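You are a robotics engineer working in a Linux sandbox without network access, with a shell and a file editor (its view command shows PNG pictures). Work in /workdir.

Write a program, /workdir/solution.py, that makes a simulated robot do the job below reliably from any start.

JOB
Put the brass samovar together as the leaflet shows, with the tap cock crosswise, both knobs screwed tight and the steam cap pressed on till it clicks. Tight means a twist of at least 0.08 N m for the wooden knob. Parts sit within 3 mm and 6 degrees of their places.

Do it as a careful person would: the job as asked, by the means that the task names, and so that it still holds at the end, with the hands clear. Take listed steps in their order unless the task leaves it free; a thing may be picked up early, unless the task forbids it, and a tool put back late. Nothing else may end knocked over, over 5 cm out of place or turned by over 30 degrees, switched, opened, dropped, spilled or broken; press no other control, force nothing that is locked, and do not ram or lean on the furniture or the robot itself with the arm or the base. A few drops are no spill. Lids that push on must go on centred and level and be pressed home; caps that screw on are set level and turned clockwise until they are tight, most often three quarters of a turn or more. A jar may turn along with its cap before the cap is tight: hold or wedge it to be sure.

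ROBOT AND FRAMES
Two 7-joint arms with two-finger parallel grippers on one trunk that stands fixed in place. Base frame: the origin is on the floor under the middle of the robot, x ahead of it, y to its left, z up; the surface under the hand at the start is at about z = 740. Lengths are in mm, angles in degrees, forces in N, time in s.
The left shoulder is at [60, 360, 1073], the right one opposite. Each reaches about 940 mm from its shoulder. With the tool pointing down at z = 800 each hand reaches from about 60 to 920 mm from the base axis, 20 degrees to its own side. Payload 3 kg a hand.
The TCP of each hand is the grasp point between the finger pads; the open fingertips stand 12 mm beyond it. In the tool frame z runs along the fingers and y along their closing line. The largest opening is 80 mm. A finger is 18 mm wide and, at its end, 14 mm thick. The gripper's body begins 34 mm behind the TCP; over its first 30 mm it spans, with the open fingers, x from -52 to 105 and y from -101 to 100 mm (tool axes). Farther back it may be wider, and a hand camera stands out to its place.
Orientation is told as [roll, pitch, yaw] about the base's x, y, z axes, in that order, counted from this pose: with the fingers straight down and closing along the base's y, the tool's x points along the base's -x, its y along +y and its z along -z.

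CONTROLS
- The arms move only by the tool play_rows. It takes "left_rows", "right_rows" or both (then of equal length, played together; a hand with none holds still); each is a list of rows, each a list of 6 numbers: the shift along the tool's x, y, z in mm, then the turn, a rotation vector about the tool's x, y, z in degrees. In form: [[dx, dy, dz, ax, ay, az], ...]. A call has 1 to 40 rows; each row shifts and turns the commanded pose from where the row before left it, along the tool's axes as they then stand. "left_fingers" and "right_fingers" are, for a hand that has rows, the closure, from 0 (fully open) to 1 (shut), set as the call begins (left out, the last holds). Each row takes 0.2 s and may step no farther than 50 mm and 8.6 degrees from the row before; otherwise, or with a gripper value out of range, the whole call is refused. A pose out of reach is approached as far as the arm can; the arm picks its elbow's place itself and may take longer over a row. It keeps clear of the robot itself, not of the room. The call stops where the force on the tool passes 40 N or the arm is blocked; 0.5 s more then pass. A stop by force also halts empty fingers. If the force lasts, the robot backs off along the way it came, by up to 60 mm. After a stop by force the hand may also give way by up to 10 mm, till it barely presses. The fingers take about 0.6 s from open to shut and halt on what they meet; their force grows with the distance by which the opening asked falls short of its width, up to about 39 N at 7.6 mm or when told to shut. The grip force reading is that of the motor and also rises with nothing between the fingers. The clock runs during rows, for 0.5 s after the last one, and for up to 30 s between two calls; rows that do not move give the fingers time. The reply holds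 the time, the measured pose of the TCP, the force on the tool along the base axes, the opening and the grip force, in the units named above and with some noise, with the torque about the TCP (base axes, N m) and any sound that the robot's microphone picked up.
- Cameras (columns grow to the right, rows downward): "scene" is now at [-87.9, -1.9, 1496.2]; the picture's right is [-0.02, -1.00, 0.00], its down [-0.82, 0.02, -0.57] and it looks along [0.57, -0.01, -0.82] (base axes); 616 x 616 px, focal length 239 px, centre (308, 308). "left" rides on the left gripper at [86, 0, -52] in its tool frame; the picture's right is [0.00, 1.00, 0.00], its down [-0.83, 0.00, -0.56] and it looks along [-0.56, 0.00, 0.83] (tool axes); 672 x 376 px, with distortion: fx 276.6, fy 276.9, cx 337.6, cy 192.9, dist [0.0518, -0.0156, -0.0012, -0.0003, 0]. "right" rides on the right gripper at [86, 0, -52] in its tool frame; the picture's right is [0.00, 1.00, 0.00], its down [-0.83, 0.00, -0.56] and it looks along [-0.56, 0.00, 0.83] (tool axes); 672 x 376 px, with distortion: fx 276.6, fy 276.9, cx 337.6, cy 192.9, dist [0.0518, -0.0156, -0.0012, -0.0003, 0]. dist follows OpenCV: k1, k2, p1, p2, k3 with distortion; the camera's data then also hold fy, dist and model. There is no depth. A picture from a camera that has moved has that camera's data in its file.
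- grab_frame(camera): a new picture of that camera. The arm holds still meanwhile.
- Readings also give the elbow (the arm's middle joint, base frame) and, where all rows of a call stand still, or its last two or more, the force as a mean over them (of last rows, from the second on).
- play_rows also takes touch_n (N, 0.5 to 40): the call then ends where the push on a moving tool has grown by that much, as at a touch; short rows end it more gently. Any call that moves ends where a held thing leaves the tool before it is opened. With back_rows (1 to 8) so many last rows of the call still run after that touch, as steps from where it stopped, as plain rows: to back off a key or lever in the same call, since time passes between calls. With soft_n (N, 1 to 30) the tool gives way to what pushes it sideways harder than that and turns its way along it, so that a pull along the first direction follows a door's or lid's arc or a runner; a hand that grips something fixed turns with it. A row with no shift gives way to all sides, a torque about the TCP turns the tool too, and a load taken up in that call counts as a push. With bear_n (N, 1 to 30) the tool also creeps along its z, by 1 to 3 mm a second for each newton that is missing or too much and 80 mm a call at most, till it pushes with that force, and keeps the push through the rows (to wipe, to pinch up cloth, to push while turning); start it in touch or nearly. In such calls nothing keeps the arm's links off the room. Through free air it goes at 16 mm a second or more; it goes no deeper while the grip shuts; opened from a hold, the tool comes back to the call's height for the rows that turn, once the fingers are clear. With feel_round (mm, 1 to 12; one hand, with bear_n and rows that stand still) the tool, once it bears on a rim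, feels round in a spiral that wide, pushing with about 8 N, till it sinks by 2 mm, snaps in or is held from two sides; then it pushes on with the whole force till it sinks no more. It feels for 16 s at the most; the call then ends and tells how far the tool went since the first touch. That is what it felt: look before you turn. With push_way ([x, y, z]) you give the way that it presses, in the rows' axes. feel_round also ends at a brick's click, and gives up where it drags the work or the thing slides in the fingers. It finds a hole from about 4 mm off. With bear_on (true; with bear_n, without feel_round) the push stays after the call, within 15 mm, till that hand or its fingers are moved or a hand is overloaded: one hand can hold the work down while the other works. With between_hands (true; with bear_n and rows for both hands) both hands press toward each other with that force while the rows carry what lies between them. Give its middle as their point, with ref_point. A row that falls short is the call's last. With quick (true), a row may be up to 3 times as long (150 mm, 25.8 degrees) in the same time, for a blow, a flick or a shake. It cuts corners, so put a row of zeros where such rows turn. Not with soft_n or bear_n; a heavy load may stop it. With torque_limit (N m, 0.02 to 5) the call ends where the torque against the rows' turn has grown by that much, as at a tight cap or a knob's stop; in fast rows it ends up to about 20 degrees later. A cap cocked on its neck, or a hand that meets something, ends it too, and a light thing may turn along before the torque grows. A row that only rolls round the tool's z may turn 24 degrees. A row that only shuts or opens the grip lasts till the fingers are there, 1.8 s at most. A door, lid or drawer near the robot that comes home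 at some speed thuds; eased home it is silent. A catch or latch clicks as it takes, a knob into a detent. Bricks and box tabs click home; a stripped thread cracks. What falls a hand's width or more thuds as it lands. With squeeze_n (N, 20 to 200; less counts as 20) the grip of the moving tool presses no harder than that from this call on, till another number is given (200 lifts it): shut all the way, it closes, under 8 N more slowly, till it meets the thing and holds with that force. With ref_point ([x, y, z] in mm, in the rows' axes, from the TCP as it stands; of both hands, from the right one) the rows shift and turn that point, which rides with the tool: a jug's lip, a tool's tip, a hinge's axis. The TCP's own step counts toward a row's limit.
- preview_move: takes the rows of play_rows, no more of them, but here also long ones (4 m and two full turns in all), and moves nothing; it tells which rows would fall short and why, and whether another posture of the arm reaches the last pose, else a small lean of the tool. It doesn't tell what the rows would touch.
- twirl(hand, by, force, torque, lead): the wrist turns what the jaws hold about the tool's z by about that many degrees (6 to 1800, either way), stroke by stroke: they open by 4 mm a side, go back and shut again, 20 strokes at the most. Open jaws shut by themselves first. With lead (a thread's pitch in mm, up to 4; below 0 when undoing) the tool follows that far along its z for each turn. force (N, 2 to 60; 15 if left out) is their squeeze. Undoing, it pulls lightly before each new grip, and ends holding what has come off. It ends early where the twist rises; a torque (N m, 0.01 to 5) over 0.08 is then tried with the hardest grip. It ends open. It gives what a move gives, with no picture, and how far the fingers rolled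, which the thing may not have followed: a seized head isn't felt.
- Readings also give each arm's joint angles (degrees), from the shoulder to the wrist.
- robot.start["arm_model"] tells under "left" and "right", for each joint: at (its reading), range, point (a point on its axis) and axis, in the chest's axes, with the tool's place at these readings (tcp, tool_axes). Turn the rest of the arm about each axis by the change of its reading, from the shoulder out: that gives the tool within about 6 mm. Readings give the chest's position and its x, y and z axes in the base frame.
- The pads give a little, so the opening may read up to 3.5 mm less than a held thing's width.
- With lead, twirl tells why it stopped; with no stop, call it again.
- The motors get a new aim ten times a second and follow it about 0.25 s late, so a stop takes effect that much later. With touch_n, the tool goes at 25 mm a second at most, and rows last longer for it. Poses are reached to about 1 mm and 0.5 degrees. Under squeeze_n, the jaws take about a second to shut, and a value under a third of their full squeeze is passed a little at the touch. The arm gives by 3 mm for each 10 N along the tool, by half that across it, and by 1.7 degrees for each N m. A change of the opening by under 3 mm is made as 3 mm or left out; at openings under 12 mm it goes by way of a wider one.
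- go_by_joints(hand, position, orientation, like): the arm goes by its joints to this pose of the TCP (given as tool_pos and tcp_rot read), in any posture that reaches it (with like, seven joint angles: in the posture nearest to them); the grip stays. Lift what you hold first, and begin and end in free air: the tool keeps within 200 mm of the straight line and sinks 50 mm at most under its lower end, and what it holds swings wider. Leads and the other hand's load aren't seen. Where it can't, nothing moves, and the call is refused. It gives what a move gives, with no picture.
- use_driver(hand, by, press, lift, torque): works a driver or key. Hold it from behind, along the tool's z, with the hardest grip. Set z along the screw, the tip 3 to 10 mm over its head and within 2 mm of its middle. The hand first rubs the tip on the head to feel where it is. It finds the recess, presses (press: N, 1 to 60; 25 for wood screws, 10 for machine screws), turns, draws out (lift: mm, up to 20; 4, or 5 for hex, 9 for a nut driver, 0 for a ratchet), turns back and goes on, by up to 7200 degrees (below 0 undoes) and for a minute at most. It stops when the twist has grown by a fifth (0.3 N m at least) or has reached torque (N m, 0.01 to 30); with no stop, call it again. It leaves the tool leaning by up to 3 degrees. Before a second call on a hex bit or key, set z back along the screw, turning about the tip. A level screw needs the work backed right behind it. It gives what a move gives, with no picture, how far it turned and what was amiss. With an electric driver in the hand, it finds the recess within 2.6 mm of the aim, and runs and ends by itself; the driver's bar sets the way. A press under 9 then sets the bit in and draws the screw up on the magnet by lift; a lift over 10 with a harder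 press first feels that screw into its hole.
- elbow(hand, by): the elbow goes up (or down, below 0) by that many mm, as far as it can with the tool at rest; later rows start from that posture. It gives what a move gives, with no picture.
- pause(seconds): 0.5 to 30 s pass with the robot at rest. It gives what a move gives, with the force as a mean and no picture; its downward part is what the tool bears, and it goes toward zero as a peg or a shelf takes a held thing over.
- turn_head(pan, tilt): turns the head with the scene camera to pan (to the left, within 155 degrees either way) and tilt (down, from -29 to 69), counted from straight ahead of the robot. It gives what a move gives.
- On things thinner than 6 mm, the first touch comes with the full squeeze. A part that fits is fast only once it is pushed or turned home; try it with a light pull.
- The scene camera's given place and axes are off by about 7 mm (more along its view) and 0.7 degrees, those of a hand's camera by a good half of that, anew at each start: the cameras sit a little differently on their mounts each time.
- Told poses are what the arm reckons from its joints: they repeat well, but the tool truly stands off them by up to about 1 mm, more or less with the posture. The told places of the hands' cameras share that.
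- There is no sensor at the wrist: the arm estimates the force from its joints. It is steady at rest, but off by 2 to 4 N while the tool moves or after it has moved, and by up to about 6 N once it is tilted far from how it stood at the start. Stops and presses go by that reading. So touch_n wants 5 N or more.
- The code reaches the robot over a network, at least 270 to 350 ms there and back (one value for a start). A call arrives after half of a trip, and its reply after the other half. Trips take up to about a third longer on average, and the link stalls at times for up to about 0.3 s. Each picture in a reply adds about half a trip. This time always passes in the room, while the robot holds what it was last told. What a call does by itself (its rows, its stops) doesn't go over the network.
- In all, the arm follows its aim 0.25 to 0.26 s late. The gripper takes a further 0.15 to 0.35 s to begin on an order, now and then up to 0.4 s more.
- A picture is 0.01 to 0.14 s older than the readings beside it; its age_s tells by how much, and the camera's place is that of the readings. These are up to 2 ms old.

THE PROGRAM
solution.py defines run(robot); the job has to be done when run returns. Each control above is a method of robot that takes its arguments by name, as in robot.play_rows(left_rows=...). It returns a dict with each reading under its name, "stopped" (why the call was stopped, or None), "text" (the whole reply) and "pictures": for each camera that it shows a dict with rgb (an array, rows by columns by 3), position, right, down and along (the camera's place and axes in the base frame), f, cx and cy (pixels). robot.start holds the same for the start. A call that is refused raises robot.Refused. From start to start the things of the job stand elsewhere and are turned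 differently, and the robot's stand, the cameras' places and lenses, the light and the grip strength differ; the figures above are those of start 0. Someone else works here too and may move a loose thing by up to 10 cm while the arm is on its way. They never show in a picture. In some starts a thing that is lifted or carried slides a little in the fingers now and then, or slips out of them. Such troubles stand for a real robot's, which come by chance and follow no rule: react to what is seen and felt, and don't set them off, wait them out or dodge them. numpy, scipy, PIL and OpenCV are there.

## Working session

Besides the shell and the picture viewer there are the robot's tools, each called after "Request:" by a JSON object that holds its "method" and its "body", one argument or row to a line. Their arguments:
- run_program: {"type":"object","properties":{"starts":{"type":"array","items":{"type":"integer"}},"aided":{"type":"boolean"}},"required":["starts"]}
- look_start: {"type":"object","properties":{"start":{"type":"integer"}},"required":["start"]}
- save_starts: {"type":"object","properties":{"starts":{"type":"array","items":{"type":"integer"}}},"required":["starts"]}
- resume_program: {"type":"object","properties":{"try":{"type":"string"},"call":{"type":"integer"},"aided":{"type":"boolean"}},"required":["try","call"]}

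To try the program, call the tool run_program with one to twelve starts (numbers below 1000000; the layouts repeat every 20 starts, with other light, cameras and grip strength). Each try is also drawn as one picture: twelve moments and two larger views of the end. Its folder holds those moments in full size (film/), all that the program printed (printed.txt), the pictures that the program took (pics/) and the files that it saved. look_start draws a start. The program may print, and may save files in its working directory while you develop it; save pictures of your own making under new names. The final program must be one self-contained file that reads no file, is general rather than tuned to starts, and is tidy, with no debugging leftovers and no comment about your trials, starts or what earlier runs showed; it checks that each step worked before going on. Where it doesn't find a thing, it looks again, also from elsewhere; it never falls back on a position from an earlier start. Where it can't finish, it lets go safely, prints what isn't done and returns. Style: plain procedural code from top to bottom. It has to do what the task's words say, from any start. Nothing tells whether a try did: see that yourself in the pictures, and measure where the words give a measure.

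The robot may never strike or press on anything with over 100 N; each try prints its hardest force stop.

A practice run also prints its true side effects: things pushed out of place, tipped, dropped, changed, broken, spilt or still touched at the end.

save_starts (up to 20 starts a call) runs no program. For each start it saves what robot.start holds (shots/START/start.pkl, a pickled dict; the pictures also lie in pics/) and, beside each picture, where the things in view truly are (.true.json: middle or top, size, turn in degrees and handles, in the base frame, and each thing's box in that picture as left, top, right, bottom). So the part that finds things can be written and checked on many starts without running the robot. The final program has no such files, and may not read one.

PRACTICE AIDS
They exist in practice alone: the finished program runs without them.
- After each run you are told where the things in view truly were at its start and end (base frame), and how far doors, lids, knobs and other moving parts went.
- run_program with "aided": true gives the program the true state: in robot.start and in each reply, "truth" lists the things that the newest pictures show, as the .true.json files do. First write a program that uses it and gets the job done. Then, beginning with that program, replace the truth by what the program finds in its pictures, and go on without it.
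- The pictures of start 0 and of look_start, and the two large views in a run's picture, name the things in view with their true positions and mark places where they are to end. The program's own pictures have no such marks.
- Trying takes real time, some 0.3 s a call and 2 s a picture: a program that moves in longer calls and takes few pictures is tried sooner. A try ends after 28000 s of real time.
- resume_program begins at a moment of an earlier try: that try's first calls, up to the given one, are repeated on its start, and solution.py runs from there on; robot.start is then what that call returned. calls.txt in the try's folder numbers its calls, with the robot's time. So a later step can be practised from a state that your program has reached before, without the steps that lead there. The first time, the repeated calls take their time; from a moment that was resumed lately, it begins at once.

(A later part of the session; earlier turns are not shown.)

```bash
cd /workdir; ls; wc -l src/*.py tail.py; cat tail.py; cat build.py
```

```text
build.py
cal1.py
cal4.pkl
core.py
dev.py
e1.py
e2.py
e3.py
e4.py
e5.py
e6.py
e7.py
e8.py
e9.py
lg.sh
lib.py
lib2.py
montage.py
pics
prof.py
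runs
shots
solution.py
src
src_c4
src_c5
start0
t.py
t1.py
t10.py
t11.py
t12.py
t13.py
t14.py
t15.py
t2.py
t3.py
t4.py
t5.py
t6.py
t7.py
t8.py
t9.py
tail.py
v1.py
view1.py
view2.py
vis.py
   94 src/a_base.py
  136 src/b_parts.py
  305 src/b_vision.py
  203 src/c_motion.py
  299 src/d_plan.py
  224 src/e_look.py
  372 src/f_task.py
   63 tail.py
 1696 total
# ---- debug tail
import pickle, traceback, time
np.set_printoptions(precision=1, suppress=True, linewidth=220)
DBG = {'n': 0, 'shots': [], 'stack': [], 'truth': {}}
LOG = open('log.txt', 'w')
def log(*a):
    print(f"{LINK['readings'].get('clock', 0):6.0f} #{DBG['n']}", ' ' * len(DBG['stack']), *a, file=LOG, flush=True)
def short(v):
    if isinstance(v, np.ndarray) and v.shape == (4, 4): return f'<{v[0,3]:.1f} {v[1,3]:.1f} {v[2,3]:.1f} y{bearing(v[:3,0]):.1f} l{lean_of(v):.1f}>'
    if isinstance(v, np.ndarray): return str(v) if v.size < 8 else f'arr{v.shape}'
    if isinstance(v, (float, np.floating)): return f'{v:.2f}'
    if isinstance(v, dict): return 'view' if 'picture' in v else '{' + ' '.join(f'{k}:{short(x)}' for k, x in v.items()) + '}' if len(v) < 3 else '{..}'
    if isinstance(v, (list, tuple)): return '(' + ' '.join(short(x) for x in v) + ')' if len(v) < 6 else f'[{len(v)}]'
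    return str(v)
def traced(name):
    f = globals()[name]
    def g(*a, **k):
        log('>' + name, *[short(x) for x in a]); DBG['stack'].append(name + ':' + ','.join(x for x in a if isinstance(x, str)))
        try: r = f(*a, **k)
        except Trouble as e: log('!TROUBLE', e); raise
        finally: DBG['stack'].pop()
        if r is not None: log('<' + name, short(r))
        return r
    globals()[name] = g
for _n in DEBUG_NAMES if 'DEBUG_NAMES' in globals() else 'take_stock calibrate locate find_seat sits_right pick release lower set_down move_aside hand_over hover insert insert_cock screw_tight press_on fit choose_site let_go identify turn_lid meeting check_hold untwist square_up measure_offer prepare_site'.split():
    if _n in globals(): traced(_n)
_refine = refine
def refine(poses, freedom, views, *a, **k):
    out, shares = _refine(poses, freedom, views, *a, **k)
    log('refine', len(views), a[1:] or '', *[f'{p} {shares[p]:.2f} {short(out[p])} d{(out[p] - poses[p])[:3, 3]}' for p in freedom if len(freedom) < 3],
        *[np.r_[MOUNT[h][:3, 3], rotation_of(MOUNT[h])] for h in k.get('tune', ())])
    return out, shares
_search = search
def search(part, *a):
    r = _search(part, *a); log('search', part, short(r)); return r
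_slippage = slippage
def slippage(view, *a):
    r = _slippage(view, *a); log('slippage', len(a[0]), r[0][:3, 3].round(2), rotation_of(r[0]).round(1), f'{r[1]:.2f}'); return r
_call = call
def call(control, **k):
    r = _call(control, **k); DBG['n'] += 1
    for t in r.get('truth') or []: DBG['truth'][t['name'] + (str(round(t['centre'][2] / 100)) + str(round(t['centre'][1] / 30)) if 'knob' in t['name'] else '')] = t
    if control != 'grab_frame':
        h = k.get('hand') or ('left' if 'left_rows' in k else 'right')
        odd = {x: v for x, v in r.items() if not x.startswith(('left_', 'right_', 'chest', 'head')) and "allow a turn" not in x and x not in ("clock", "text", "truth", "pictures") and v is not None}
        log('  .', control[:5], h[0], len(k.get(h + '_rows', [])), {x: v for x, v in k.items() if not x.endswith('rows') and x != 'hand'} or '', short(tool_of(h)), 'F', np.array(r[h + '_wrist_force']),
            'o', r[h + '_opening'], 'j', [round(r[h + '_joint angles'][i]) for i in (0, 2, 6)], round(posture(h, tool_of(h))[3]), odd or '', r['text'] if control == 'twirl' and r.get('fingers rolled', 0) < 350 else '')
    else: DBG['last'] = r.get('truth')
    return r
_snap = snap
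def snap(hand, *a):
    v = _snap(hand, *a)
    DBG['shots'].append(dict(n=DBG['n'] + 1, h=hand, pic={k: x for k, x in v['picture'].items() if k != 'rgb'}, tool=v['tool'], width=reading(hand, 'opening'), tag='/'.join(DBG['stack']),
                             truth=DBG['last'], POSE=dict(POSE), HELD=dict(HELD), FITTED=list(FITTED), MOUNT=dict(MOUNT), TRACE=dict(TRACE), other=tool_of(OTHER[hand]), other_width=reading(OTHER[hand], 'opening')))
    log('snap', len(DBG['shots']) - 1, hand)
    return v
_run = run
def run(robot):
    t = time.time()
    try: _run(robot)
    except Exception: print(traceback.format_exc()[-700:]); log(traceback.format_exc())
    pickle.dump(DBG['shots'], open('meta.pkl', 'wb')); pickle.dump((ROOM, POSE), open('room.pkl', 'wb'))
    print('END', len(FITTED), LINK['readings']['clock'], f'real {time.time() - t:.0f}')
import sys,glob
src=''.join(open(f).read() for f in sorted(glob.glob('/workdir/src/[a-f]_*.py')))
src=src.rstrip('\n')+'\n'
open('/workdir/core.py','w').write(src)
if len(sys.argv)>1:
    tail=''.join(open(f).read() for f in sys.argv[1:] if f!='final')
    open('/workdir/solution.py','w').write(src+('\n\n'+tail if tail else ''))
```

```bash
cd /workdir; cat src/a_*.py src/b_parts.py
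```

```text
"""Put the brass samovar together with two arms and their hand cameras.

Poses are 4 x 4 matrices in the base frame; lengths are in mm and angles in degrees.
"""
import cv2
import numpy as np
from scipy.ndimage import distance_transform_edt, map_coordinates
from scipy.optimize import least_squares
from scipy.spatial import ConvexHull
from scipy.spatial.transform import Rotation

HANDS = ('left', 'right')
SIDE = {'left': 1, 'right': -1}
OTHER = {'left': 'right', 'right': 'left'}
TABLE = 740.0

LINK = {}       # the robot and its newest readings
AIM = {}        # hand -> the pose that it was last sent to, while it is known
HELD = {}       # hand -> (part, the part's pose in the tool frame)
POSE = {}       # part -> the pose in which it rests, or rested last
FITTED = []     # the parts that are on the samovar
FAST = set()    # the parts that were felt or heard to go home
FAULTY = set()  # the fitted parts that could not be put right
ROOM = {}       # the table's top, what else stands on it, and the samovar's site
MOUNT = {}      # hand -> the correction of its camera's told pose
BIAS = {}       # hand -> the correction of its told position


class Trouble(Exception):
    """A step did not work out."""


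# ---------------------------------------------------------------- geometry

def shift(x=0.0, y=0.0, z=0.0):
    pose = np.eye(4)
    pose[:3, 3] = x, y, z
    return pose


def turn(x=0.0, y=0.0, z=0.0):
    """The pose that a rotation vector gives."""
    pose = np.eye(4)
    pose[:3, :3] = cv2.Rodrigues(np.radians([x, y, z]))[0]
    return pose


def inverse(pose):
    return np.linalg.inv(pose)


def apply(pose, points):
    return np.asarray(points, float) @ pose[:3, :3].T + pose[:3, 3]


def rotation_of(pose):
    return Rotation.from_matrix(pose[:3, :3]).as_rotvec(degrees=True)


def length(vector):
    return np.linalg.norm(vector, axis=-1)


def wrap(angle):
    return (angle + 180) % 360 - 180


def bearing(vector):
    return np.degrees(np.arctan2(vector[1], vector[0]))


def lean_of(pose):
    """How far a pose's z axis leans from the vertical."""
    return np.degrees(np.arccos(min(1.0, abs(pose[2, 2]))))


def nudge(pose, change, pivot=None):
    """Shift a pose and turn it about a pivot (its own origin if none), both in base axes."""
    pivot = pose[:3, 3] if pivot is None else pivot
    return shift(*pivot + change[:3]) @ turn(*change[3:]) @ shift(*-pivot) @ pose


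def raised(pose, height):
    return shift(z=height) @ pose


UPRIGHT = np.eye(4)
DOWN = turn(y=180)
CAMERA = shift(86.4, 0, -52.1) @ turn(y=-34.2) @ turn(z=90)     # in the tool frame


def tool_at(point, yaw=0.0, tilt=0.0):
    return shift(*point) @ turn(z=yaw) @ turn(y=tilt) @ DOWN


# ---------------------------------------------------------------- the parts' shapes

def block(xs, ys, zs):
    return np.array([(x, y, z) for x in xs for y in ys for z in zs], float)


def lathe(*profile, x=0.0, y=0.0):
    """Points on a turned surface, from (radius, height) pairs."""
    count = 48 if max(radius for radius, _ in profile) > 15 else 24
    angles = np.linspace(0, 2 * np.pi, count, endpoint=False)
    return np.array([(x + radius * np.cos(a), y + radius * np.sin(a), z)
                     for radius, z in profile for a in angles])


def disc(radius, z, x=0.0):
    return lathe((radius, z), (radius, z + 0.1), x=x)


def rod(start, end, radius):
    axis = np.subtract(end, start)
    ring = lathe((radius, 0))[::2, :2] @ np.linalg.svd([axis])[2][1:]
    return np.vstack([ring + start, ring + end])


def piece(colour, points, label=''):
    """A convex piece of one colour; a hole is a dark disc."""
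    faces = np.unique(ConvexHull(points).equations.round(3), axis=0)
    return {'colour': colour, 'points': points, 'faces': faces, 'label': label}


# Every part stands on its origin. On the finished samovar all x axes point the way of the tap.
SHAPES = {
    'foot': [piece('brass', lathe((65.6, 0.5), (65.6, 7.5), (38, 27))),
             piece('brass', lathe((35.5, 24), (35.5, 61.5))),
             piece('hole', disc(30.7, 60.8))],
    'grate': [piece('iron', lathe((29.6, 0.5), (29.6, 3.5))),
              piece('iron', lathe((6, 3), (7.5, 18), (7.5, 25.5)))],
    'boiler': [piece('brass', lathe((41, 0), (48, 8), (69.5, 42), (77.7, 72), (78.7, 92), (73, 125))),
               piece('copper', lathe((23.5, 126), (23.5, 168))),
               piece('hole', disc(19.8, 168), 'chimney'),
               piece('brass', rod((68, 0, 40), (114, 0, 40), 6.7)),
               piece('brass', lathe((11, 25), (11, 53.3), x=122.5), 'socket'),
               piece('hole', disc(6.5, 53.3, x=122.5), 'socket'),
               piece('brass', rod((134, 0, 40), (150, 0, 38), 5)),
               piece('brass', rod((151, 0, 37), (155, 0, 15), 4.5)),
               piece('wood', rod((-22, 108, 109), (22, 108, 109), 7.3)),
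               piece('wood', rod((-22, -108, 109), (22, -108, 109), 7.3))],
    'cock': [piece('brass', lathe((5.6, 1), (5.9, 22))),
             piece('brass', lathe((9.3, 22.3), (9.3, 26))),
             piece('brass', np.array([(x, side * y, z) for x in (-2.8, 2.8) for side in (-1, 1)
                                      for y, z in ((5, 26), (16, 36), (19, 48), (10, 58))], float))],
    'lid': [piece('brass', lathe((65, 0.5), (73.2, 6.5), (73.2, 10.3))),
            piece('brass', lathe((28, 10), (28, 29))),
            piece('steel', lathe((2.6, 11), (2.6, 21), y=58), 'stud 1'),
            piece('steel', lathe((2.6, 11), (2.6, 21), y=-58), 'stud 2'),
            piece('brass', lathe((4.3, 11), (4.3, 21), x=-56), 'vent'),
            piece('hole', disc(1.8, 21, x=-56), 'vent')],
    'knob': [piece('wood', lathe((6.7, 0.3), (6.9, 13))),
             piece('wood', lathe((6.7, 12), (10.1, 19), (9.8, 30.7), (6.7, 34.3)))],
    'cap': [piece('copper', lathe((7.8, 0.2), (7.8, 16.3), (2.3, 19.3))),
            piece('copper', lathe((2.2, 19), (2.2, 23)))],
    'crown': [piece('brass', lathe((28.7, 0.5), (29.5, 26), (29.5, 39.6))),
              piece('hole', disc(18.8, 29))],
    'teapot': [piece('china', lathe((24, 0.5), (24, 11))),
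               piece('china', lathe((25, 10), (38, 21), (40.5, 34), (37, 47), (25, 60))),
               piece('china', lathe((24, 58), (24, 71.7))),
               piece('hole', disc(20.2, 71.7)),
               piece('china', rod((0, -36, 28), (0, -57, 37), 6)),
               piece('china', rod((0, -57, 38), (0, -63, 59), 5.6)),
               piece('china', rod((0, -62, 56), (0, -72, 66), 5.2)),
               piece('china', rod((0, 34, 52), (0, 56, 56), 4.3)),
               piece('china', rod((0, 56, 56), (0, 65, 44), 4.3)),
               piece('china', rod((0, 65, 44), (0, 52, 29), 4.3))],
    'teapot lid': [piece('china', lathe((19.7, 0), (19.7, 6))),
                   piece('red', lathe((24.2, 6), (24.2, 8.5), (6, 15))),
                   piece('china', lathe((5, 15), (7.7, 20), (7.7, 28), (5, 30)))],
    'block': [piece('wood', block((-22, 22), (-22, 22), (0, 30)))],
}

# For finding a part: its colour, the height and radius of its bulk, and the yaws worth trying.
BULK = {'boiler': ('brass', 80, 70, range(0, 360, 8)),
        'lid': ('brass', 10, 68, [0]),
        'foot': ('brass', 12, 58, [0]),
        'teapot': ('china', 42, 34, range(0, 360, 10)),
        'block': ('wood', 25, 20, range(0, 90, 15)),
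        'crown': ('brass', 25, 28, [0]),
        'grate': ('iron', 3, 28, [0]),
        'teapot lid': ('red', 9, 22, [0]),
        'cock': ('brass', 40, 9, range(0, 180, 15)),
        'knob': ('wood', 24, 9, [0]),
        'cap': ('copper', 12, 7, [0])}

# The ways in which a part can lie on its side or on its head, with its bulk over the origin.
LYING = {'knob': [*(shift(z=10.5) @ turn(y=tilt) @ shift(z=-19) for tilt in (92, 79.5)), shift(z=34.3) @ turn(y=180)],
         'cap': [shift(z=8) @ turn(y=90) @ shift(z=-10)],
         'cock': [shift(z=6.3) @ turn(y=101.5) @ shift(z=-40)],
         'crown': [shift(z=29.5) @ turn(y=90) @ shift(z=-20)]}

# For taking a part upright: the height of the TCP on it, and its width there.
GRIPS = {'foot': (50, 72), 'grate': (20, 14.6), 'boiler': (153, 47), 'cock': (46, 37), 'lid': (31, 55.6),
         'knob': (31, 19.2), 'cap': (20.5, 15), 'crown': (35, 58), 'teapot': (75.5, 47.6),
         'teapot lid': (29, 15)}

# For taking it lying: the same at its lower end and at its middle, and its length if it has flat ends.
SIDE_GRIPS = {'knob': ((2, 13), (17.3, 20), 34), 'cap': ((-3, 15), (11.6, 15), 23),
              'cock': ((4, 11.4), (12, 11.4), None), 'crown': ((5, 57.6), (20, 58), None)}

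# In the leaflet's order: what a part goes on, its place there, how deep it goes in, what marks the spot.
SEATS = {'grate': ('foot', (0, 0, 46), 16, None),
         'boiler': ('foot', (0, 0, 54), 8, None),
         'cock': ('boiler', (122.5, 0, 32), 21, 'socket'),
         'lid': ('boiler', (0, 0, 119), 45, 'chimney'),
         'knob 1': ('lid', (0, 58, 11), 11, 'stud 1'),
         'knob 2': ('lid', (0, -58, 11), 11, 'stud 2'),
         'cap': ('lid', (-56, 0, 11), 10, 'vent'),
         'crown': ('boiler', (0, 0, 148), 20, 'chimney'),
         'teapot': ('crown', (0, 0, 30), 10, None),
         'teapot lid': ('teapot', (0, 0, 66.5), 6, None)}


def kind(part):
    return part.rstrip(' 12')


def lies(part, pose):
    return kind(part) in LYING and pose[2, 2] < 0.7


def rest_of(part, pose):
    """The way of resting on the table that comes nearest to a pose."""
    return min([UPRIGHT, *LYING.get(kind(part), [])], key=lambda rest: abs(rest[2, 2] - pose[2, 2]))


def resting(rest, x, y, yaw):
    return shift(x, y, TABLE) @ turn(z=yaw) @ rest
```

```bash
cd /workdir; cat src/b_vision.py src/c_motion.py
```

```text
# ---------------------------------------------------------------- pictures

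def ramp(values, low, high):
    return np.clip((values - low) / (high - low), 0, 1)


def finger_pieces(width):
    inner = width / 2
    pad = block((-11, 11), (inner - 0.5, inner + 15), (-10, 13))
    stalk = np.vstack([block((-11, 11), (inner + 4, inner + 16), [-7]),
                       block((-15, 15), (inner + 14, inner + 32), [-36])])
    return [piece('finger', points * (1, side, 1)) for points in (pad, stalk) for side in (1, -1)]


def make_view(hand, picture, width):
    """A picture with its colour features: signed ones for edges, memberships for areas."""
    smooth = cv2.GaussianBlur(picture['rgb'].astype(np.float32), (0, 0), 0.8) + 6
    red, green, blue = smooth.transpose(2, 0, 1)
    yellow, ruddy = (red - blue) / (red + blue), (red - green) / (red + green)
    bluish = (yellow < -0.09) & (ruddy < -0.04) & (green < blue)
    level = np.median(green[bluish]) if bluish.mean() > 0.02 else np.median(green)
    tint = np.median(yellow[bluish]) if bluish.mean() > 0.02 else -0.2
    light, warmth = green / level, yellow - tint
    grey = ramp(warmth, 0.08, 0.14) * ramp(yellow, 0.2, 0.14) * ramp(ruddy, -0.08, -0.05)
    wood = ramp(yellow, 0.02, 0.12) * ramp(ruddy / np.maximum(yellow, 0.05), 0.3, 0.42)
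    red_part = ramp(ruddy, 0.1, 0.2) * ramp(ruddy / np.maximum(yellow, 0.05), 0.7, 0.9)
    brass = ramp(yellow, 0.1, 0.22) * ramp(ruddy / np.maximum(yellow, 0.05), 0.5, 0.38)
    darkness = -0.5 * np.sqrt(light * (1 + ruddy))
    axes = np.linalg.svd(np.array([picture['right'], picture['down'], picture['along']], float).T)
    camera = shift(*picture['position'])
    camera[:3, :3] = axes[0] @ axes[2]
    tool = camera @ inverse(CAMERA)
    return {'hand': hand, 'picture': picture, 'camera': camera, 'tool': tool,
            'fingers': [(part, tool) for part in finger_pieces(width)],
            'edges': {'brass': yellow, 'steel': -yellow, 'iron': darkness + warmth / 2, 'hole': darkness,
                      'wood': 1.5 * ruddy, 'copper': 1.5 * ruddy, 'red': ruddy,
                      'china': 0.25 * np.minimum(red, blue) / level},
            'areas': {'brass': brass, 'wood': wood * (1 - red_part), 'copper': wood, 'red': red_part,
                      'iron': ramp(warmth, 0.06, 0.14) * ramp(yellow, 0.2, 0.12) * ramp(light, 0.95, 0.75),
                      'china': np.maximum(grey * ramp(light, 0.5, 0.8), red_part / 2),
                      'table': ramp(warmth, 0.15, 0.08) * ramp(green / blue, 1.02, 0.96)}}


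def camera_of(view):
    return view['camera'] @ MOUNT.get(view['hand'], np.eye(4))


def project(view, points, camera=None):
    """Pixel places of points; those that are out of the lens's field land far outside."""
    picture = view['picture']
    local = apply(inverse(camera_of(view) if camera is None else camera), points)
    depth = np.maximum(local[..., 2], 1.0)
    x, y = local[..., 0] / depth, local[..., 1] / depth
    k1, k2, p1, p2, k3 = picture['dist']
    square = np.minimum(x * x + y * y, 2.6)
    gain = 1 + square * (k1 + square * (k2 + square * k3))
    cross = np.clip(2 * x * y, -3, 3)
    u = x * gain + p1 * cross + p2 * (square + 2 * np.minimum(x * x, 3))
    v = y * gain + p2 * cross + p1 * (square + 2 * np.minimum(y * y, 3))
    pixels = np.stack([picture['f'] * u + picture['cx'], picture['fy'] * v + picture['cy']], -1)
    return np.clip(pixels, -4000, 4000)


def sample(image, pixels):
    """Values of an image at pixel places, 0 outside it."""
    return map_coordinates(image, [pixels[..., 1], pixels[..., 0]], order=1)


def pieces_of(poses):
    return [(shape, pose) for part, pose in poses.items() for shape in SHAPES[kind(part)]]


def cover(view, pieces, margin=0):
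    """The pixels that the pieces cover."""
    mask = np.zeros(view['picture']['rgb'].shape[:2], np.uint8)
    for shape, pose in pieces:
        pixels = project(view, apply(pose, shape['points'])).round().astype(np.int32)
        if np.abs(pixels).max() < 4000:
            cv2.fillConvexPoly(mask, cv2.convexHull(pixels), 1)
    return cv2.dilate(mask, np.ones((2 * margin + 1,) * 2, np.uint8)).astype(np.float32)


def hidden(points, eye, shape, pose):
    """Which points a convex piece hides from the eye."""
    local = apply(inverse(pose), np.vstack([points, eye]))
    heights = local @ shape['faces'][:, :3].T + shape['faces'][:, 3] + 0.8
    start, end = heights[:-1], heights[-1]
    crossing = start / (start - end + 1e-9)
    enter = np.where(start > 0, np.where(end < 0, crossing, 2), 0).max(1)
    return enter < np.where((start <= 0) & (end > 0), crossing, 1).min(1)


def contour(view, shape, pose, spacing):
    """Points along a piece's outline in the part's frame, their pixels and outward normals."""
    pixels = project(view, apply(pose, shape['points']))
    ring = cv2.convexHull(pixels.astype(np.float32), returnPoints=False)[:, 0]
    ring = np.append(ring, ring[0])
    sides = np.diff(pixels[ring], axis=0)
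    way = np.append(0, np.cumsum(length(sides)))
    stops = np.linspace(0, way[-1], int(np.clip(way[-1] / spacing, 12, 90)), endpoint=False)
    points = np.stack([np.interp(stops, way, column) for column in shape['points'][ring].T], -1)
    sides = sides[np.clip(np.searchsorted(way, stops, 'right') - 1, 0, len(sides) - 1)]
    normals = np.c_[sides[:, 1], -sides[:, 0]] / np.maximum(length(sides), 1e-6)[:, None]
    return points, project(view, apply(pose, points)), normals


def in_picture(view, pixels, margin):
    height, width = view['picture']['rgb'].shape[:2]
    return ((pixels > margin) & (pixels < (width - 1 - margin, height - 1 - margin))).all(-1)


# ---------------------------------------------------------------- fitting shapes to edges

def outline(view, part, poses, label=None):
    """The stretches of a part's outline that can be seen, piece by piece."""
    eye = camera_of(view)[:3, 3]
    near = {name: pose for name, pose in poses.items() if length(pose[:2, 3] - poses[part][:2, 3]) < 300}
    others = pieces_of(near) + view['fingers']
    spots = [project(view, apply(pose, shape['points'])) for shape, pose in others]
    fingers = cover(view, view['fingers'], 2)
    stretches = []
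    for shape in SHAPES[kind(part)]:
        if label and not shape['label'].startswith(label):
            continue
        points, pixels, normals = contour(view, shape, poses[part], 2.5)
        seen = in_picture(view, pixels, 5)
        if not seen.any():
            continue
        world = apply(poses[part], points)
        low, high = pixels.min(0) - 3, pixels.max(0) + 3
        alike = []
        for (other, pose), spot in zip(others, spots):
            if (other is shape and pose is poses[part]) or (spot.min(0) > high).any() or (spot.max(0) < low).any():
                continue
            if other['colour'] == shape['colour']:
                alike.append((other, pose))
            if not (shape['colour'] == 'hole' and pose is poses[part]):
                seen &= ~hidden(world, eye, other, pose)
        behind = np.maximum(cover(view, alike), fingers if part in dict(HELD.values()) else 0)
        seen &= sample(behind, pixels + 2.5 * normals) < 0.3
        if seen.any():
            stretches.append((shape['colour'], points[seen], pixels[seen], normals[seen]))
    return stretches


def find_edges(view, stretches, reach):
    """The steepest fall of each piece's colour across its outline: points, edge pixels, normals."""
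    steps = np.arange(-reach - 1.5, reach + 1.51, 0.5)
    found = [np.zeros((0, 7))]
    for colour, points, pixels, normals in stretches:
        profile = sample(view['edges'][colour], pixels[:, None] + steps[:, None] * normals[:, None])
        fall, places = profile[:, :-4] - profile[:, 4:], steps[2:-2]
        best = (fall * (1 - 0.3 * (places / reach) ** 2))[:, 1:-1].argmax(1) + 1
        before, peak, after = (fall[np.arange(len(best)), best + k] for k in (-1, 0, 1))
        offsets = places[best] + 0.25 * (before - after) / np.minimum(before - 2 * peak + after, -1e-6)
        good = (peak > 0.045) & (np.abs(offsets - places[best]) < 0.5) & in_picture(view, pixels, reach + 2)
        found.append(np.c_[points, pixels + offsets[:, None] * normals, normals][good])
    found = np.vstack(found)
    return found[:, :3], found[:, 3:5], found[:, 5:]


def refine(poses, freedom, views, reaches=(6, 4, 2.5, 2), label=None, tune=(), pivot=None):
    """Fit poses to the edges in the views, and with tune also those hands' camera mounts.

    freedom gives each fitted part's likely error along and about the base axes (0: fixed).
    Returns the poses and, for each fitted part, the share of its outline that lies on edges.
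    """
    poses, first = dict(poses), dict(poses)
    spread = np.array(list(freedom.values()) + [(3, 3, 8, 0.5, 0.5, 0.5)] * len(tune), float)
    slots = {name: index for index, name in enumerate([*freedom, *tune])}
    mounts = {hand: MOUNT.get(hand, np.eye(4)) for hand in HANDS}

    def unpack(values):
        changes = np.zeros(spread.shape)
        changes[spread > 0] = values[1:] * spread[spread > 0]
        return ({part: nudge(first[part], changes[slots[part]], pivot) for part in freedom},
                {hand: mounts[hand] @ nudge(np.eye(4), changes[slots[hand]]) for hand in tune})

    def misfits(values):
        trial, tuned = unpack(values)
        return [((project(view, apply(trial[part], points),
                          view['camera'] @ tuned.get(view['hand'], mounts[view['hand']])) - pixels)
                 * normals).sum(1) + 0.15 * values[0] for part, view, points, pixels, normals in marks]

    values = np.zeros(1 + np.count_nonzero(spread))
    for reach in reaches:
        marks, counts = [], dict.fromkeys(freedom, 0)
        for part in freedom:
            for view in views:
                stretches = outline(view, part, poses, label)
                counts[part] += sum(len(stretch[1]) for stretch in stretches)
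                marks.append((part, view, *find_edges(view, stretches, reach)))
        scale = max(0.4, reach / 5)
        for _ in range(3):
            errors = np.concatenate(misfits(values))
            slopes = np.array([np.concatenate(misfits(values + step)) - errors
                               for step in np.eye(len(values)) * 0.01]).T / 0.01
            weights = 0.5 / (scale ** 2 + errors ** 2)
            values = values - np.linalg.solve(slopes.T * weights @ slopes + np.eye(len(values)),
                                              slopes.T * weights @ errors + values)
        trial, tuned = unpack(values)
        poses.update(trial)
        MOUNT.update(tuned)
    shares = dict.fromkeys(freedom, 0.0)
    for mark, errors in zip(marks, misfits(values)):
        shares[mark[0]] += np.count_nonzero(np.abs(errors) < 1.2) / (counts[mark[0]] + 8)
    return poses, shares


def contrast(part, poses, views, label):
    """How well the colours fall off across the outline of a part's labelled pieces."""
    falls = [sample(view['edges'][colour], pixels - 1.5 * normals)
             - sample(view['edges'][colour], pixels + 1.5 * normals)
             for view in views for colour, _, pixels, normals in outline(view, part, poses, label)]
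    return np.clip(np.concatenate(falls + [np.zeros(8)]), -0.25, 0.25).mean()


# ---------------------------------------------------------------- finding parts by colour

def free_pixels(view, poses):
    return 1 - cover(view, pieces_of(poses) + view['fingers'], 3)


def match(part, trials, shifts, views, frees, depth):
    """The best of the trial poses and shifts, by the part's colour inside its outline and none outside."""
    best = (0.0, trials[0])
    shapes = [shape for shape in SHAPES[kind(part)] if shape['colour'] not in ('hole', 'steel')]
    for pose in trials:
        total, weight = np.zeros(len(shifts)), np.full(len(shifts), 6.0)
        for view, free in zip(views, frees):
            own = cover(view, [(shape, pose) for shape in shapes])
            for shape in shapes:
                points, pixels, normals = contour(view, shape, pose, 2 * depth)
                keep = sample(own, pixels + 2 * normals) < 0.5
                inward = min(depth, np.ptp(pixels, axis=0).min() / 3)
                pixels = project(view, apply(pose, points[keep])[None] + shifts[:, None])
                inside, outside = pixels - inward * normals[keep], pixels + depth * normals[keep]
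                valid = sample(free, inside) * sample(free, outside)
                fits = sample(view['areas'][shape['colour']], inside) * sample(view['areas']['table'], outside)
                total += (valid * fits).sum(1)
                weight += valid.sum(1)
        index = (total / weight).argmax()
        if total[index] / weight[index] > best[0]:
            best = (total[index] / weight[index], shift(*shifts[index]) @ pose)
    return best


def grid(radius, count):
    return block(np.linspace(-radius, radius, count), np.linspace(-radius, radius, count), [0])


GROUND = np.stack(np.meshgrid(np.arange(240, 1140, 4.0), np.arange(-760, 800, 4.0), [0.0],
                              indexing='ij'), -1)[:, :, 0]


def ground_map(views, frees, colour, height):
    """For each spot of the table, how much the views show a colour at that height, and how many see it."""
    total, weight = 0, 0
    for view, free in zip(views, frees):
        pixels = project(view, GROUND + (0, 0, TABLE + height))
        valid = sample(free, pixels)
        total, weight = total + valid * sample(view['areas'][colour], pixels), weight + valid
    return total / (weight + 0.2), weight


def table_top(views):
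    """The spots of the ground grid that lie on the table."""
    share, weight = ground_map(views, [free_pixels(view, {}) for view in views], 'table', 0)
    plain = cv2.morphologyEx((share * weight > 0.6).astype(np.uint8), cv2.MORPH_OPEN, np.ones((7, 7), np.uint8))
    _, labels, stats, _ = cv2.connectedComponentsWithStats(plain)
    if len(stats) < 2:
        raise Trouble('the table is not to be seen')
    spots = np.argwhere(labels == 1 + stats[1:, cv2.CC_STAT_AREA].argmax())[:, ::-1]
    return cv2.fillConvexPoly(np.zeros_like(plain), cv2.convexHull(spots.astype(np.int32)), 1) > 0


def search(part, rest, views, known, region):
    """Look for a part that rests in some way within a region, apart from the known ones: score and pose."""
    colour, height, radius, yaws = BULK[kind(part)]
    if rest is not UPRIGHT:
        height, yaws = rest[2, 3] + rest[2, 2] * height, range(0, 360, 20)
    frees = [free_pixels(view, known) for view in views]
    share = ground_map(views, frees, colour, height)[0]
    heat = (cv2.GaussianBlur(share, (0, 0), radius / 7) - cv2.GaussianBlur(share, (0, 0), radius / 3 + 2)) * region
    best = (0.0, None)
    for _ in range(6):
        x, y, _ = GROUND[np.unravel_index(heat.argmax(), heat.shape)]
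        if heat.max() < 0.08:
            break
        heat[length(GROUND - (x, y, 0)) < 1.3 * radius + 10] = 0
        centre = np.array([x, y, TABLE + height])
        order = sorted((length(camera_of(view)[:3, 3] - centre), index) for index, view in enumerate(views)
                       if sample(frees[index], project(view, centre[None]))[0] > 0.5)
        chosen = [index for _, index in order[:3]]
        some = [views[index] for index in chosen], [frees[index] for index in chosen]
        span = 7 + radius / 3
        rough = [resting(rest, x, y, yaw) for yaw in yaws[::1 if radius < 15 else 4]]
        score, pose = match(part, rough, grid(span, 9), *some, 2 + span / 6)
        if score > best[0] / 2 and score > 0.15:
            x, y = (pose @ inverse(rest))[:2, 3]
            fine = [resting(rest, x, y, yaw) for yaw in yaws]
            best = max(best, match(part, fine, grid(span / 4, 5), *some, 2.2), key=lambda found: found[0])
    return best


# ---------------------------------------------------------------- the arms' shape and reach

HAND_BODY = np.vstack([
    block((-14, 14), np.linspace(-101, 101, 15), [-34]),
    block((-30, 30), np.linspace(-101, 101, 11), [-95]),
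    block((-52, -32), (-17, 0, 17), (-38, -80)),
    block([91], (-23, 0, 23), [-46]), block([73], (-23, 0, 23), [-59]),
    block([112], (-23, 0, 23), [-75]), block([50], (-15, 15), [-78])])
STILL = [0.0] * 6


def shoulder(hand):
    return np.array([60.0, 360.0 * SIDE[hand], 1073.0])


def hands_for(pose):
    """Both hands, first the one for which a place is at the easier distance."""
    return sorted(HANDS, key=lambda hand: abs(length((pose[:3, 3] - shoulder(hand))[:2]) - 500))


def posture(hand, tool):
    """With the elbow up: wrist, elbow, whether the wrist can bend that way, and its roll."""
    axis = tool[:3, 2]
    knuckle = tool[:3, 3] - 207 * axis
    ahead = np.cross(axis, np.cross(knuckle - shoulder(hand), (0, 0, -1)))
    offset = ahead = ahead / length(ahead)
    for _ in range(3):
        wrist = knuckle - 88 * offset
        span = wrist - shoulder(hand)
        flat = np.array([span[0], span[1], 0]) / length(span[:2])
        slope = np.arctan2(span[2], length(span[:2]))
        cosine = (392.7 ** 2 + span @ span - 326.6 ** 2) / (2 * 392.7 * length(span))
        slope -= np.arccos(np.clip(cosine, -1, 1))
        elbow = wrist - 392.7 * (flat * np.cos(slope) + (0, 0, np.sin(slope)))
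        forearm = flat * np.cos(slope - 0.21) + (0, 0, np.sin(slope - 0.21))
        across = forearm - axis * (forearm @ axis)
        offset = across / length(across) if length(across - ahead * (across @ ahead)) > 0.07 else ahead
    bend = np.degrees(np.arctan2(forearm @ offset, forearm @ axis))
    roll = SIDE[hand] * np.degrees(np.arctan2(-offset @ tool[:3, 1], -offset @ tool[:3, 0]))
    return wrist, elbow, -18 < bend < 165 and offset @ ahead > 0.3, wrap(roll + 45) - 45


def stretch(hand, tool):
    return length(posture(hand, tool)[0] - shoulder(hand))


def in_reach(hand, tool):
    wrist, _, bends, roll = posture(hand, tool)
    return 235 < length(wrist - shoulder(hand)) < 706 and bends and -192 < roll < 104


def balls_at(points, radius):
    """Balls as rows of x, y, z and radius."""
    points = np.reshape(points, (-1, 3))
    return np.c_[points, np.full(len(points), radius)]


def finger_balls(tool, width):
    near = block((-9, 0, 9), (width / 2, width / 2 + 14), (12, -9))
    near = np.vstack([near, block((-10, 10), [width / 2 + 26], [-26])])
    return balls_at(apply(tool, np.vstack([near, near * (1, -1, 1)])), 1)


def arm_balls(hand, tool):
    """Balls that cover hand, wrist and forearm, with a margin."""
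    wrist, elbow, _, _ = posture(hand, tool)
    return np.vstack([balls_at(apply(tool, HAND_BODY), 4),
                      balls_at(apply(tool, block([0], [0], (-125, -165, -207))), 58),
                      balls_at(wrist + np.linspace(0, 1, 9)[:, None] * (elbow - wrist), 72)])


def gap(balls, cylinders):
    """The least distance, up to 60 mm, between balls and upright cylinders (x, y, radius, top)."""
    low, high = (balls[:, :3] - balls[:, 3:]).min(0) - 60, (balls[:, :3] + balls[:, 3:]).max(0) + 60
    near = ((cylinders[:, :2] + cylinders[:, 2:3] > low[:2]) & (cylinders[:, :2] - cylinders[:, 2:3] < high[:2]))
    cylinders = cylinders[near.all(1) & (cylinders[:, 3] > low[2])]
    aside = np.hypot(balls[:, :1] - cylinders[:, 0], balls[:, 1:2] - cylinders[:, 1]) - cylinders[:, 2]
    above = balls[:, 2:3] - cylinders[:, 3]
    apart = np.where((aside > 0) & (above > 0), np.hypot(aside, above), np.maximum(aside, above))
    return (apart - balls[:, 3:]).min(initial=60)


# ---------------------------------------------------------------- moving

def call(control, **arguments):
    reply = getattr(LINK['robot'], control)(**arguments)
    if 'left_tool_pos' in reply:
        LINK['readings'] = reply
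        LINK['heard'] += str(reply.get('heard', ''))
    return reply


def reading(hand, name):
    return LINK['readings'][hand + '_' + name]


def tool_of(hand):
    pose = shift(*BIAS.get(hand, np.zeros(3)) + reading(hand, 'tool_pos'))
    pose[:3, :3] = Rotation.from_euler('xyz', reading(hand, 'tcp_rot'), degrees=True).as_matrix()
    return pose @ DOWN


def play(hand, rows, width=None, **options):
    """Play rows, however many; gives the last reply."""
    if width is not None:
        options[hand + '_fingers'] = float(np.clip(1 - width / 80, 0, 1))
    for first in range(0, len(rows), 40):
        reply = call('play_rows', **{hand + '_rows': rows[first:first + 40]}, **options)
        if reply['stopped']:
            break
    return reply


def rows_along(poses, step):
    """Rows that lead through the poses. They are given in tenths; each makes up for the last one's rounding."""
    rows, here = [], poses[0]
    for start, end in zip(poses, poses[1:]):
        way, spin = (end - start)[:3, 3], rotation_of(inverse(start) @ end)
        count = int(max(length(way) / step, length(spin) / 8.3)) + 1
        for share in np.arange(1, count + 1) / count:
            change = inverse(here) @ shift(*way * share) @ start @ turn(*spin * share)
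            rows.append([round(float(value), 1) for value in (*change[:3, 3], *rotation_of(change))])
            here = here @ shift(*rows[-1][:3]) @ turn(*rows[-1][3:])
    return rows


def miss(hand, goal):
    """How far the tool is from a goal, a degree counting as 2 mm."""
    error = inverse(tool_of(hand)) @ goal
    return max(length(error[:3, 3]), 2 * length(rotation_of(error)))


def origin(hand):
    """Where the next rows start from. The joints' play is averaged out; a load's sag is not."""
    if hand not in AIM or miss(hand, AIM[hand]) > 1.5:
        return tool_of(hand)
    error = inverse(AIM[hand]) @ tool_of(hand)
    return AIM[hand] @ nudge(np.eye(4), 0.4 * np.r_[error[:3, 3], rotation_of(error)])


def follow(hand, poses, step, **options):
    """Go through the poses; gives why the move was stopped, or None."""
    stopped = play(hand, rows_along([origin(hand), *poses], step) + [STILL], **options)['stopped']
    AIM[hand] = tool_of(hand) if stopped else poses[-1]
    return stopped


def slide(hand, goal, step, **options):
    return follow(hand, [goal], step, **options)


def move(hand, goal, step, **options):
    """A straight move that nothing should stop."""
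    stopped = slide(hand, goal, step, **options)
    if stopped:
        raise Trouble(f'the {hand} hand was stopped ({stopped})')


def settle(hand, goal):
    """Take out what is left of the way to a pose in free air."""
    for limit in (0.5, 0.7, 0.9):
        if miss(hand, goal) > limit:
            move(hand, goal, 10)
    if miss(hand, goal) > 2.5:
        raise Trouble(f'the {hand} hand does not get to its goal')


def polar(hand, tool, roll):
    """A tool pose as bearing and distance from the shoulder, height, lean and unwound yaw."""
    away = tool[:3, 3] - shoulder(hand)
    hinge = np.cross((0, 0, -1), tool[:3, 2])
    lean = hinge * np.degrees(np.arccos(np.clip(-tool[2, 2], -1, 1))) / max(length(hinge), 1e-9)
    yaw = bearing(-(turn(*-lean) @ tool)[:3, 0])
    wound = bearing(away) + SIDE[hand] * roll
    return np.array([bearing(away), length(away[:2]), tool[2, 3], *lean[:2], wound + wrap(yaw - wound)])


def from_polar(hand, values):
    """The tool pose for polar values, drawn in or out to where the arm reaches."""
    angle, distance, height, lean_x, lean_y, yaw = values
    outward = np.array([np.cos(np.radians(angle)), np.sin(np.radians(angle)), 0])
    tool = turn(lean_x, lean_y) @ turn(z=yaw) @ DOWN
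    tool[:3, 3] = shoulder(hand) * (1, 1, 0) + distance * outward + (0, 0, height)
    for _ in range(2):
        reach = stretch(hand, tool)
        tool[:3, 3] += outward * (np.clip(reach, 230, 708) - reach)
    return tool


def route(hand, goal, height, step):
    """Poses that rise to a height, swing round the shoulder and come down on the goal."""
    start = polar(hand, tool_of(hand), reading(hand, 'joint angles')[6])
    end = polar(hand, goal, posture(hand, goal)[3])
    corners = [start, start.copy(), end.copy(), end]
    corners[1][2] = corners[2][2] = height
    poses = []
    for here, there in zip(corners, corners[1:]):
        change = there - here
        way = length([np.radians(change[0]) * max(here[1], there[1]), change[1], change[2]])
        count = int(np.ceil(max((way - 1) / (0.95 * step), length(change[3:]) / 8, 0)))
        poses += [from_polar(hand, here + change * k / count) for k in range(1, count + 1)]
    return poses[:-1] + [goal]
```

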